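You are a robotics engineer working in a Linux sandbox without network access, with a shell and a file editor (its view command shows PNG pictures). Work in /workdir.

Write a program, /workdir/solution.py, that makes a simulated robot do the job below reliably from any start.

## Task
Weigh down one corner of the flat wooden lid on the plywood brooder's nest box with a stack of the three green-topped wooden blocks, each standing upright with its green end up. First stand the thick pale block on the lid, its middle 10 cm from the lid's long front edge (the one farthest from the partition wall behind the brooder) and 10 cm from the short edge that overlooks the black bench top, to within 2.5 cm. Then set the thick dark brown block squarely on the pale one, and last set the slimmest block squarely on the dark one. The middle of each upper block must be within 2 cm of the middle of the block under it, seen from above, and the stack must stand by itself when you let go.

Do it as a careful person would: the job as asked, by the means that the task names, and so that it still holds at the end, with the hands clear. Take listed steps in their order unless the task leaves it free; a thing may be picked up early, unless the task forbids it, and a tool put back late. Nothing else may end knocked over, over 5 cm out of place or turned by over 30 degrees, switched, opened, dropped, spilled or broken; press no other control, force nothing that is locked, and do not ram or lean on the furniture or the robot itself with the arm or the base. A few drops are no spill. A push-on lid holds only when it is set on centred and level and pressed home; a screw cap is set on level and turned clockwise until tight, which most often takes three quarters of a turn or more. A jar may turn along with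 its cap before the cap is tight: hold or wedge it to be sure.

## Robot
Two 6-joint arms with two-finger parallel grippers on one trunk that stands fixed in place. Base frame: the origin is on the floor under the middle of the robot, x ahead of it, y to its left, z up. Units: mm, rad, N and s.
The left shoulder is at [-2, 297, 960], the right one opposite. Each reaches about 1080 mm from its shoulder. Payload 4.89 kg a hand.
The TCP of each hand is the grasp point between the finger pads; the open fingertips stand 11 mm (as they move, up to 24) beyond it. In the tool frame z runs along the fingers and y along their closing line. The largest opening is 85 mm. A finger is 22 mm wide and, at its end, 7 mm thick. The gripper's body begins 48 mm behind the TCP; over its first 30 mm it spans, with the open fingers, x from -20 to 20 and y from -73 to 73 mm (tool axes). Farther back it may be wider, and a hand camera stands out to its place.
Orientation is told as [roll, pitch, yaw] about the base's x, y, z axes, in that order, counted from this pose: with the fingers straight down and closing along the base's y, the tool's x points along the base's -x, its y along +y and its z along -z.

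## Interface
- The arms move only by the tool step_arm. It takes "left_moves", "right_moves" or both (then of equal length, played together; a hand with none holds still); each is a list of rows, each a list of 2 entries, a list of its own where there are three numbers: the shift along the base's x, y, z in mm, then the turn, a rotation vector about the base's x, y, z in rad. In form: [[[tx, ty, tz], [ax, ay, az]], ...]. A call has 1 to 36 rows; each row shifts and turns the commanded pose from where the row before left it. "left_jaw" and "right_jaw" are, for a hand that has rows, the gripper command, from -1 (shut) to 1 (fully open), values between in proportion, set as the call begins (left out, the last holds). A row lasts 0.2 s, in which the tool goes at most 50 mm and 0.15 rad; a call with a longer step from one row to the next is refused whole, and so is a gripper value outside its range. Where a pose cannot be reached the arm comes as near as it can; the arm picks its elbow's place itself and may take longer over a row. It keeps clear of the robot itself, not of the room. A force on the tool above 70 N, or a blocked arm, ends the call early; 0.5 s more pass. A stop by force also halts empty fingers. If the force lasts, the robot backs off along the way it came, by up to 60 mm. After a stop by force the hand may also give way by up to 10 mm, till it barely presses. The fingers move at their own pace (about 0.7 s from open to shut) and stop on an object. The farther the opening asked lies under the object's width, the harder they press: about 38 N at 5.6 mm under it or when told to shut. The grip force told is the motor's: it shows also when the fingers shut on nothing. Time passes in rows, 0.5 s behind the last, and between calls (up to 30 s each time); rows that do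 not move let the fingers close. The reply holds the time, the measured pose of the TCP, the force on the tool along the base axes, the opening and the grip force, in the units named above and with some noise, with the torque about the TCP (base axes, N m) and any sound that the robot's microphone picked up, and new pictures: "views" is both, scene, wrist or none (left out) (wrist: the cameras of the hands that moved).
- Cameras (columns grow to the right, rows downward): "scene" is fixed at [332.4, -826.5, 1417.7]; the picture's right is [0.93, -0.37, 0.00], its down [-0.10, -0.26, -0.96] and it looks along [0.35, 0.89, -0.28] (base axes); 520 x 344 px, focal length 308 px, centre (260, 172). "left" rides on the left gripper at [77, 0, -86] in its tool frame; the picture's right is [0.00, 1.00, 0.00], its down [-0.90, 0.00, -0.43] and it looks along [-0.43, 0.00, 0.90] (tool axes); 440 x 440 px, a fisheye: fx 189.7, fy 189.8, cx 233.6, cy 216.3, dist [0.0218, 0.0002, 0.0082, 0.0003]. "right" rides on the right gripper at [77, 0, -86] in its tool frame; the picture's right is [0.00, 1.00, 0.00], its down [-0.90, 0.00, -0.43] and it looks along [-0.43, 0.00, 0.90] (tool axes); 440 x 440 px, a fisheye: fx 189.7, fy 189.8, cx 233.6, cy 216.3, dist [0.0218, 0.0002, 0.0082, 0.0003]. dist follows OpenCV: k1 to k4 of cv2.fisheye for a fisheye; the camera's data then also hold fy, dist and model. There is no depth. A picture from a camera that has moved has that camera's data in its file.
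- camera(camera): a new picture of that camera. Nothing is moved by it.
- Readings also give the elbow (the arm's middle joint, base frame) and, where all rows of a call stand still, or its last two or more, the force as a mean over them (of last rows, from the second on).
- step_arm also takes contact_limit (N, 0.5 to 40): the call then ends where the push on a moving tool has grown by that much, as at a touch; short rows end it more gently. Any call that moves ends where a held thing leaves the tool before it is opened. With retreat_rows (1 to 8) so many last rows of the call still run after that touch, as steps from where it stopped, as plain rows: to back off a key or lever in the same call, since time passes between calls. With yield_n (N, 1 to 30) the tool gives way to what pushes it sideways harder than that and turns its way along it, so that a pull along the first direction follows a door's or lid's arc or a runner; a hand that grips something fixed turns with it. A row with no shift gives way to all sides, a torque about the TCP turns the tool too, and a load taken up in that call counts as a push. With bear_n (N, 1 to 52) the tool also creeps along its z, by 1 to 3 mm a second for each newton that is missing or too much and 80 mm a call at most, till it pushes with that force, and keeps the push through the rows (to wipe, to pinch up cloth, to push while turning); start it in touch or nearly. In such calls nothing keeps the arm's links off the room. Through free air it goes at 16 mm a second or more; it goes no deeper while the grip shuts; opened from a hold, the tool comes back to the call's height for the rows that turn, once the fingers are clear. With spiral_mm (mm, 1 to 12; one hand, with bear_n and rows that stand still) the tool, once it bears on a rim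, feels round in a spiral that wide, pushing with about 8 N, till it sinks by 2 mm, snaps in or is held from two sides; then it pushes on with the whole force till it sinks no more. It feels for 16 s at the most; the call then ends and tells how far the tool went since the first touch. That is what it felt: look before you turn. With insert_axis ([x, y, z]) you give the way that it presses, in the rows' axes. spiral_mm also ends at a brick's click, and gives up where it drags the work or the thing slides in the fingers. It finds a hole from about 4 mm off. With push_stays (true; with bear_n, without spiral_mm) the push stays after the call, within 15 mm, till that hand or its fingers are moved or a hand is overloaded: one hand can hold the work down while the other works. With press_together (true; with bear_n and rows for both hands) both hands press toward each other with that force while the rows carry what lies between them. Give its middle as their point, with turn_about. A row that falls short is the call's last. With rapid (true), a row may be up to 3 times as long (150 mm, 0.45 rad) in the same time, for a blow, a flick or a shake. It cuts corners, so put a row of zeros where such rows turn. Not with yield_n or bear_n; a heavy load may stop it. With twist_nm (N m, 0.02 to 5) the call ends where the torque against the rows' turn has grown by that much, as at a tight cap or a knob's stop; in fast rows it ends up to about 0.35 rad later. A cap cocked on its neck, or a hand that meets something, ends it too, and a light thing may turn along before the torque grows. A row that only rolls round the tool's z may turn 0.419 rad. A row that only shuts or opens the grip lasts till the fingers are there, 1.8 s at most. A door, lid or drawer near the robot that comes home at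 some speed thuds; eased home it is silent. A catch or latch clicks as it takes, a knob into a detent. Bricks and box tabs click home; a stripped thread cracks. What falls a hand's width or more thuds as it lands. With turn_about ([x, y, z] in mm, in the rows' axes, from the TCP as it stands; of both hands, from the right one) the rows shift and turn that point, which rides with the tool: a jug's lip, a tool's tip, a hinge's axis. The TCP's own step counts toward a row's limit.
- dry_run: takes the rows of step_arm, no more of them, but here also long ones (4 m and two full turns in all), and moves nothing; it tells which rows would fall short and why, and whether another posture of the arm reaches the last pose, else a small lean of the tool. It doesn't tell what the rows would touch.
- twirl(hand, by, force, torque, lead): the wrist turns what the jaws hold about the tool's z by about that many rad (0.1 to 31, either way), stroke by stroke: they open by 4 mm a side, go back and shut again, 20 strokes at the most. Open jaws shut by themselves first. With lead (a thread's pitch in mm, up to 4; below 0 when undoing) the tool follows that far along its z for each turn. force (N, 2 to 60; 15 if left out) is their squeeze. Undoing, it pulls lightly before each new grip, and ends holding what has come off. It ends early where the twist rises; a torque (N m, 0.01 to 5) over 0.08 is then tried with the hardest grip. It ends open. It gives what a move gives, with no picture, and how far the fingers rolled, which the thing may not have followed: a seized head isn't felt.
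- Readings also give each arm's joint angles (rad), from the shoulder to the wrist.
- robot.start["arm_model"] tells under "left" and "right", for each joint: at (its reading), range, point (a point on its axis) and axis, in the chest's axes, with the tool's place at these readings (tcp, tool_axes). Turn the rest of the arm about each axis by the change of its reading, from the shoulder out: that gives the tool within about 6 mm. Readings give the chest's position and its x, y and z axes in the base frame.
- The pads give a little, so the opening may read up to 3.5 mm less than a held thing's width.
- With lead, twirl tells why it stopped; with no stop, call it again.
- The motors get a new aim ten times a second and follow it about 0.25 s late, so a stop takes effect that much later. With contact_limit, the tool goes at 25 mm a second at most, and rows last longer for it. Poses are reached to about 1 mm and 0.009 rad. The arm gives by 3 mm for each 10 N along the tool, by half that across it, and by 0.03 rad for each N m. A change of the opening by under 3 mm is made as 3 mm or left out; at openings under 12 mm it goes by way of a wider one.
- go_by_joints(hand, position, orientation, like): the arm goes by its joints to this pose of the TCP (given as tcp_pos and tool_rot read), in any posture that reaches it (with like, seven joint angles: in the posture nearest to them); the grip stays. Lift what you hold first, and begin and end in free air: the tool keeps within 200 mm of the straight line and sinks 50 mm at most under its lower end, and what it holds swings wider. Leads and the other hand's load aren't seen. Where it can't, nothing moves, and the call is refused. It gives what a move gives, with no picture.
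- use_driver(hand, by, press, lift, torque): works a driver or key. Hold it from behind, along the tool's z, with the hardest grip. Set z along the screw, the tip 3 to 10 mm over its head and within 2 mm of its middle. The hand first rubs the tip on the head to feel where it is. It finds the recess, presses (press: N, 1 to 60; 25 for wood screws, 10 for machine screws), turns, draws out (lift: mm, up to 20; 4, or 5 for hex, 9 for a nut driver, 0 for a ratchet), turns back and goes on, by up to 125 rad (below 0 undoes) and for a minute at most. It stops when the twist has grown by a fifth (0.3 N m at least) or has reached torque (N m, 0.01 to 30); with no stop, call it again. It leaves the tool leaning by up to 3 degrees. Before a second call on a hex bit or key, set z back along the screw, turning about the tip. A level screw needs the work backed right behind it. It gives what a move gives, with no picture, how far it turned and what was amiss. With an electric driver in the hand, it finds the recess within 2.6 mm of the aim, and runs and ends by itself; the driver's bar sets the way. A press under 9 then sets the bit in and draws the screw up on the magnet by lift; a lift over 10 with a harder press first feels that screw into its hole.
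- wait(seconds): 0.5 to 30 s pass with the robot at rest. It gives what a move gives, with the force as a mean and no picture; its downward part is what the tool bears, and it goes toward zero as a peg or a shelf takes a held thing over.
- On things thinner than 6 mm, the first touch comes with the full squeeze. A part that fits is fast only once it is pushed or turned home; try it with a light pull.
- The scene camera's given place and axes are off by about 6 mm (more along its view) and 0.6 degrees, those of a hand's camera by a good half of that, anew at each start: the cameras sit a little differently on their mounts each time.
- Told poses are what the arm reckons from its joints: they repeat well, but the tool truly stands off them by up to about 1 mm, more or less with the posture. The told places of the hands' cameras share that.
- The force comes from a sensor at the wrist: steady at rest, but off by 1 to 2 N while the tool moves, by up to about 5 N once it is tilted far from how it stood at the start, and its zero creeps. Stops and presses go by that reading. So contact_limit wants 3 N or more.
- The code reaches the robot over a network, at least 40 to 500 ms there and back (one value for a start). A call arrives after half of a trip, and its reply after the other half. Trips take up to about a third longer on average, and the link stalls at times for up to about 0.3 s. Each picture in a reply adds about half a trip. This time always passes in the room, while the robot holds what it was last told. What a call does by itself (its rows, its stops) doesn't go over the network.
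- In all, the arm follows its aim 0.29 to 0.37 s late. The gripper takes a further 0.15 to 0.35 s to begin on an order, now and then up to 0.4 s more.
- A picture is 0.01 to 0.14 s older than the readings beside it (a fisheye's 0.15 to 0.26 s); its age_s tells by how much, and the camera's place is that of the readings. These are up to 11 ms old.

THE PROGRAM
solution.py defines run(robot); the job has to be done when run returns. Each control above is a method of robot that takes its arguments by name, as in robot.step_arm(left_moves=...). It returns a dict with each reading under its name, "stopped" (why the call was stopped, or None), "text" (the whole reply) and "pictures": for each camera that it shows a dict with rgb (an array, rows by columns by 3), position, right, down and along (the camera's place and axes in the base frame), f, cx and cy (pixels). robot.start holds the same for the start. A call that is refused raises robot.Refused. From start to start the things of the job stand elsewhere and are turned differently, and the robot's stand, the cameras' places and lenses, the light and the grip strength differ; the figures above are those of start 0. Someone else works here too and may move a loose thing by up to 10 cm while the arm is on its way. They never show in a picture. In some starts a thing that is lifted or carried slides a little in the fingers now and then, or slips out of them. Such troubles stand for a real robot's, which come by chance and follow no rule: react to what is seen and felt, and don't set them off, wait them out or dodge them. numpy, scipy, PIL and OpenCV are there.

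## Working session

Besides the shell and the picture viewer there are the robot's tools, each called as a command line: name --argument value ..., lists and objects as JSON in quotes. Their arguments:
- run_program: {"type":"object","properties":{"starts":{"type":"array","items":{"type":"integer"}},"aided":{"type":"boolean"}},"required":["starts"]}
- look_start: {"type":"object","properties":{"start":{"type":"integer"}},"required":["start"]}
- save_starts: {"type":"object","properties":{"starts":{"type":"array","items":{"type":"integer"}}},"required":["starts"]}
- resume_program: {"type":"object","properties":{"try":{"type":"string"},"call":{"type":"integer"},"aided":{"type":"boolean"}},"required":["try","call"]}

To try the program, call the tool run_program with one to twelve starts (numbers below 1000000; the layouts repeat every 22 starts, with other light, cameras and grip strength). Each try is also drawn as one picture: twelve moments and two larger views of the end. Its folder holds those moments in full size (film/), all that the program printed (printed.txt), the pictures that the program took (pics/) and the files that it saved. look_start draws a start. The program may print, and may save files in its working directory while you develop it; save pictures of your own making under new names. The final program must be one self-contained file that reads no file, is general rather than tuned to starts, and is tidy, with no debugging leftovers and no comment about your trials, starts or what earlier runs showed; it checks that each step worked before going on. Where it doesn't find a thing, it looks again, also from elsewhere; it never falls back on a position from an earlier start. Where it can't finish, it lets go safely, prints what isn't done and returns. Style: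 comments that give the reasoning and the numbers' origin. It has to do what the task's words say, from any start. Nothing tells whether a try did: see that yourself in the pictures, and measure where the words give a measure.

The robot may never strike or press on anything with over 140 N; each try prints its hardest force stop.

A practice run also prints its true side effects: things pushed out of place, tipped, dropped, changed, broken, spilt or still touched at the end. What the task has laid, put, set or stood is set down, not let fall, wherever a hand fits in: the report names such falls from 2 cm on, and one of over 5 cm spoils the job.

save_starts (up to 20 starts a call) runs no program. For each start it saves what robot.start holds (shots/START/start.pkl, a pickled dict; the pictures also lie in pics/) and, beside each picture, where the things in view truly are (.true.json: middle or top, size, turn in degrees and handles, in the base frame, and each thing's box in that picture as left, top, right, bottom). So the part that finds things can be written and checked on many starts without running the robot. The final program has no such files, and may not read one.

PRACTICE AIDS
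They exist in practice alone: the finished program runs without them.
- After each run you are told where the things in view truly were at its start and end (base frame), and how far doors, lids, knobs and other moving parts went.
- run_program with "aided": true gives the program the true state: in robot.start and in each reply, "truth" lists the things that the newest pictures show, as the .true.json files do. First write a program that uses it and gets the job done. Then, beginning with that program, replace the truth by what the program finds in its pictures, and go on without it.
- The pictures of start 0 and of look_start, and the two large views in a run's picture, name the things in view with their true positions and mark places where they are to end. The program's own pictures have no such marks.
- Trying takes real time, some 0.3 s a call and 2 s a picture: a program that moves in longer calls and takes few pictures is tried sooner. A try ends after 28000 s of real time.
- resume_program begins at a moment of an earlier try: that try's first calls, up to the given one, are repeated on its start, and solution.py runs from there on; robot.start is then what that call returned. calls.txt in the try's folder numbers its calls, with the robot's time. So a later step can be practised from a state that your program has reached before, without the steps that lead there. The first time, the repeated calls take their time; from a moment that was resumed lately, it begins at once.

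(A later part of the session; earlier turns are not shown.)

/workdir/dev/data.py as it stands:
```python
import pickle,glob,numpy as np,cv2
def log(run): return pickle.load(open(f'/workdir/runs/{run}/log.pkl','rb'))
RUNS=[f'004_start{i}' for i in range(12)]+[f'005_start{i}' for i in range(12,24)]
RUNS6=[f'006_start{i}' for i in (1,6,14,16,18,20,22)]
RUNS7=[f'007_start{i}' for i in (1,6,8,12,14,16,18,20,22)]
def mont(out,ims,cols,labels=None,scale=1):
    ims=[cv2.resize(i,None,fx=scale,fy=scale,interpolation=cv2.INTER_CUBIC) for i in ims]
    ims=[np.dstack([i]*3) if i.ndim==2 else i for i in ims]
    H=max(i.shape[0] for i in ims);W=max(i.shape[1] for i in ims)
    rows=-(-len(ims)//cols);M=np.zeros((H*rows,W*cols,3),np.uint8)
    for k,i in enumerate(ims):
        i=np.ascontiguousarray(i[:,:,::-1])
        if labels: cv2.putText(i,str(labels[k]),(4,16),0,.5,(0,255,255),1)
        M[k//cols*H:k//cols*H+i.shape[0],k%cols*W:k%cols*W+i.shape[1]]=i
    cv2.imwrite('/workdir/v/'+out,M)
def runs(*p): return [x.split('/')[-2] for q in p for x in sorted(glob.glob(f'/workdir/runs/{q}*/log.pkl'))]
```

View /workdir/v/a.png

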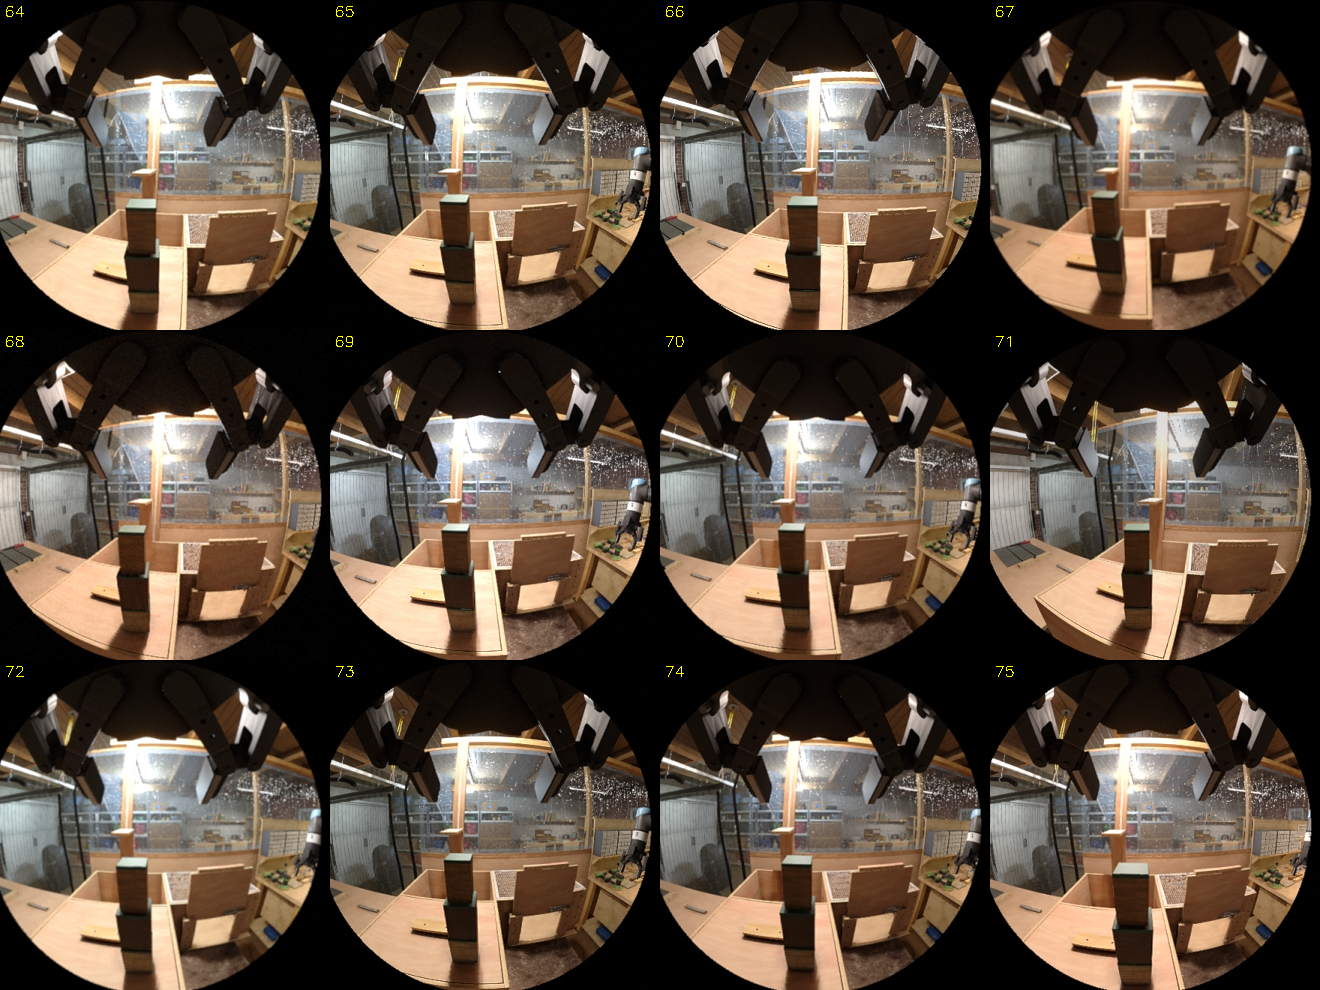

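```bash
cd /workdir/dev; python3 - <<'E'
from data import *
ims=[];lab=[]
for n in (54,57):
    for f in sorted(glob.glob(f'/workdir/runs/021_start{n}/film/*'))[:12]:
        i=cv2.imread(f);h,w=i.shape[:2];ims.append(cv2.resize(i[h//3:,w//4:w*3//4+40,::-1],(220,170)));lab.append(f'{n} {f.split("/")[-1][:12]}')
mont('b.png',ims,6,lab,1)
E
```

```text
(no output)
```

View /workdir/v/b.png

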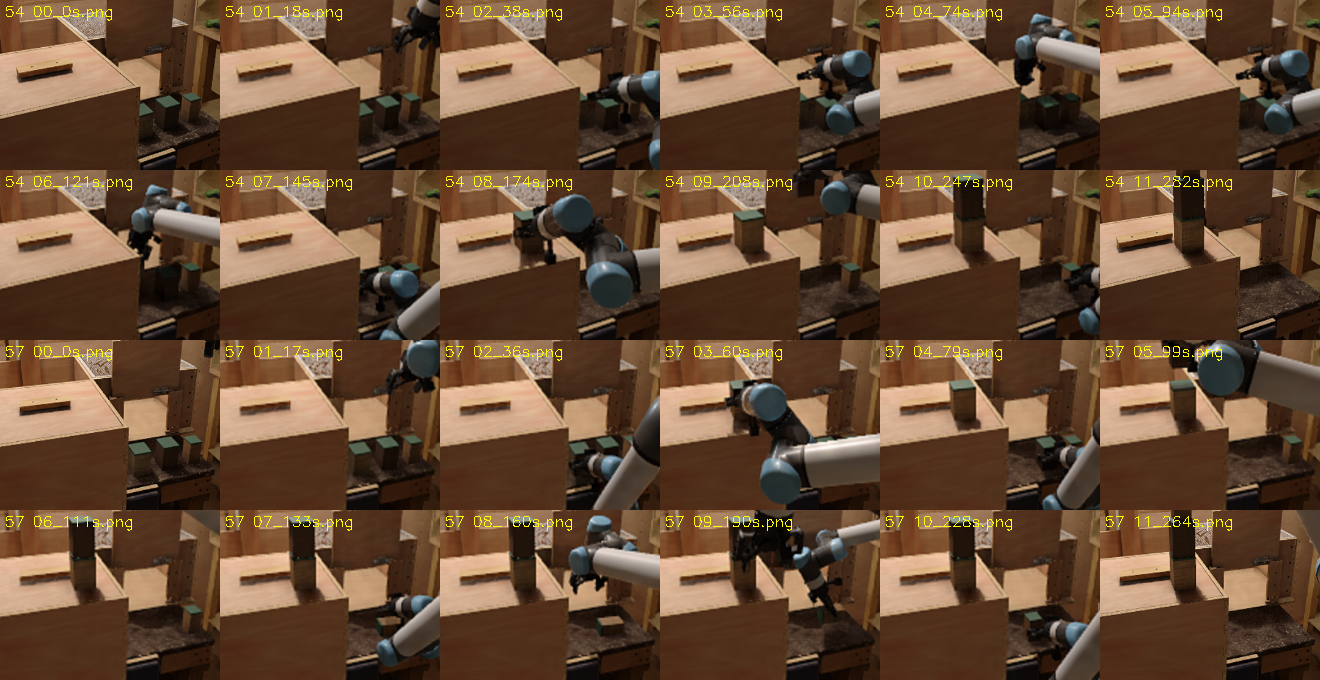

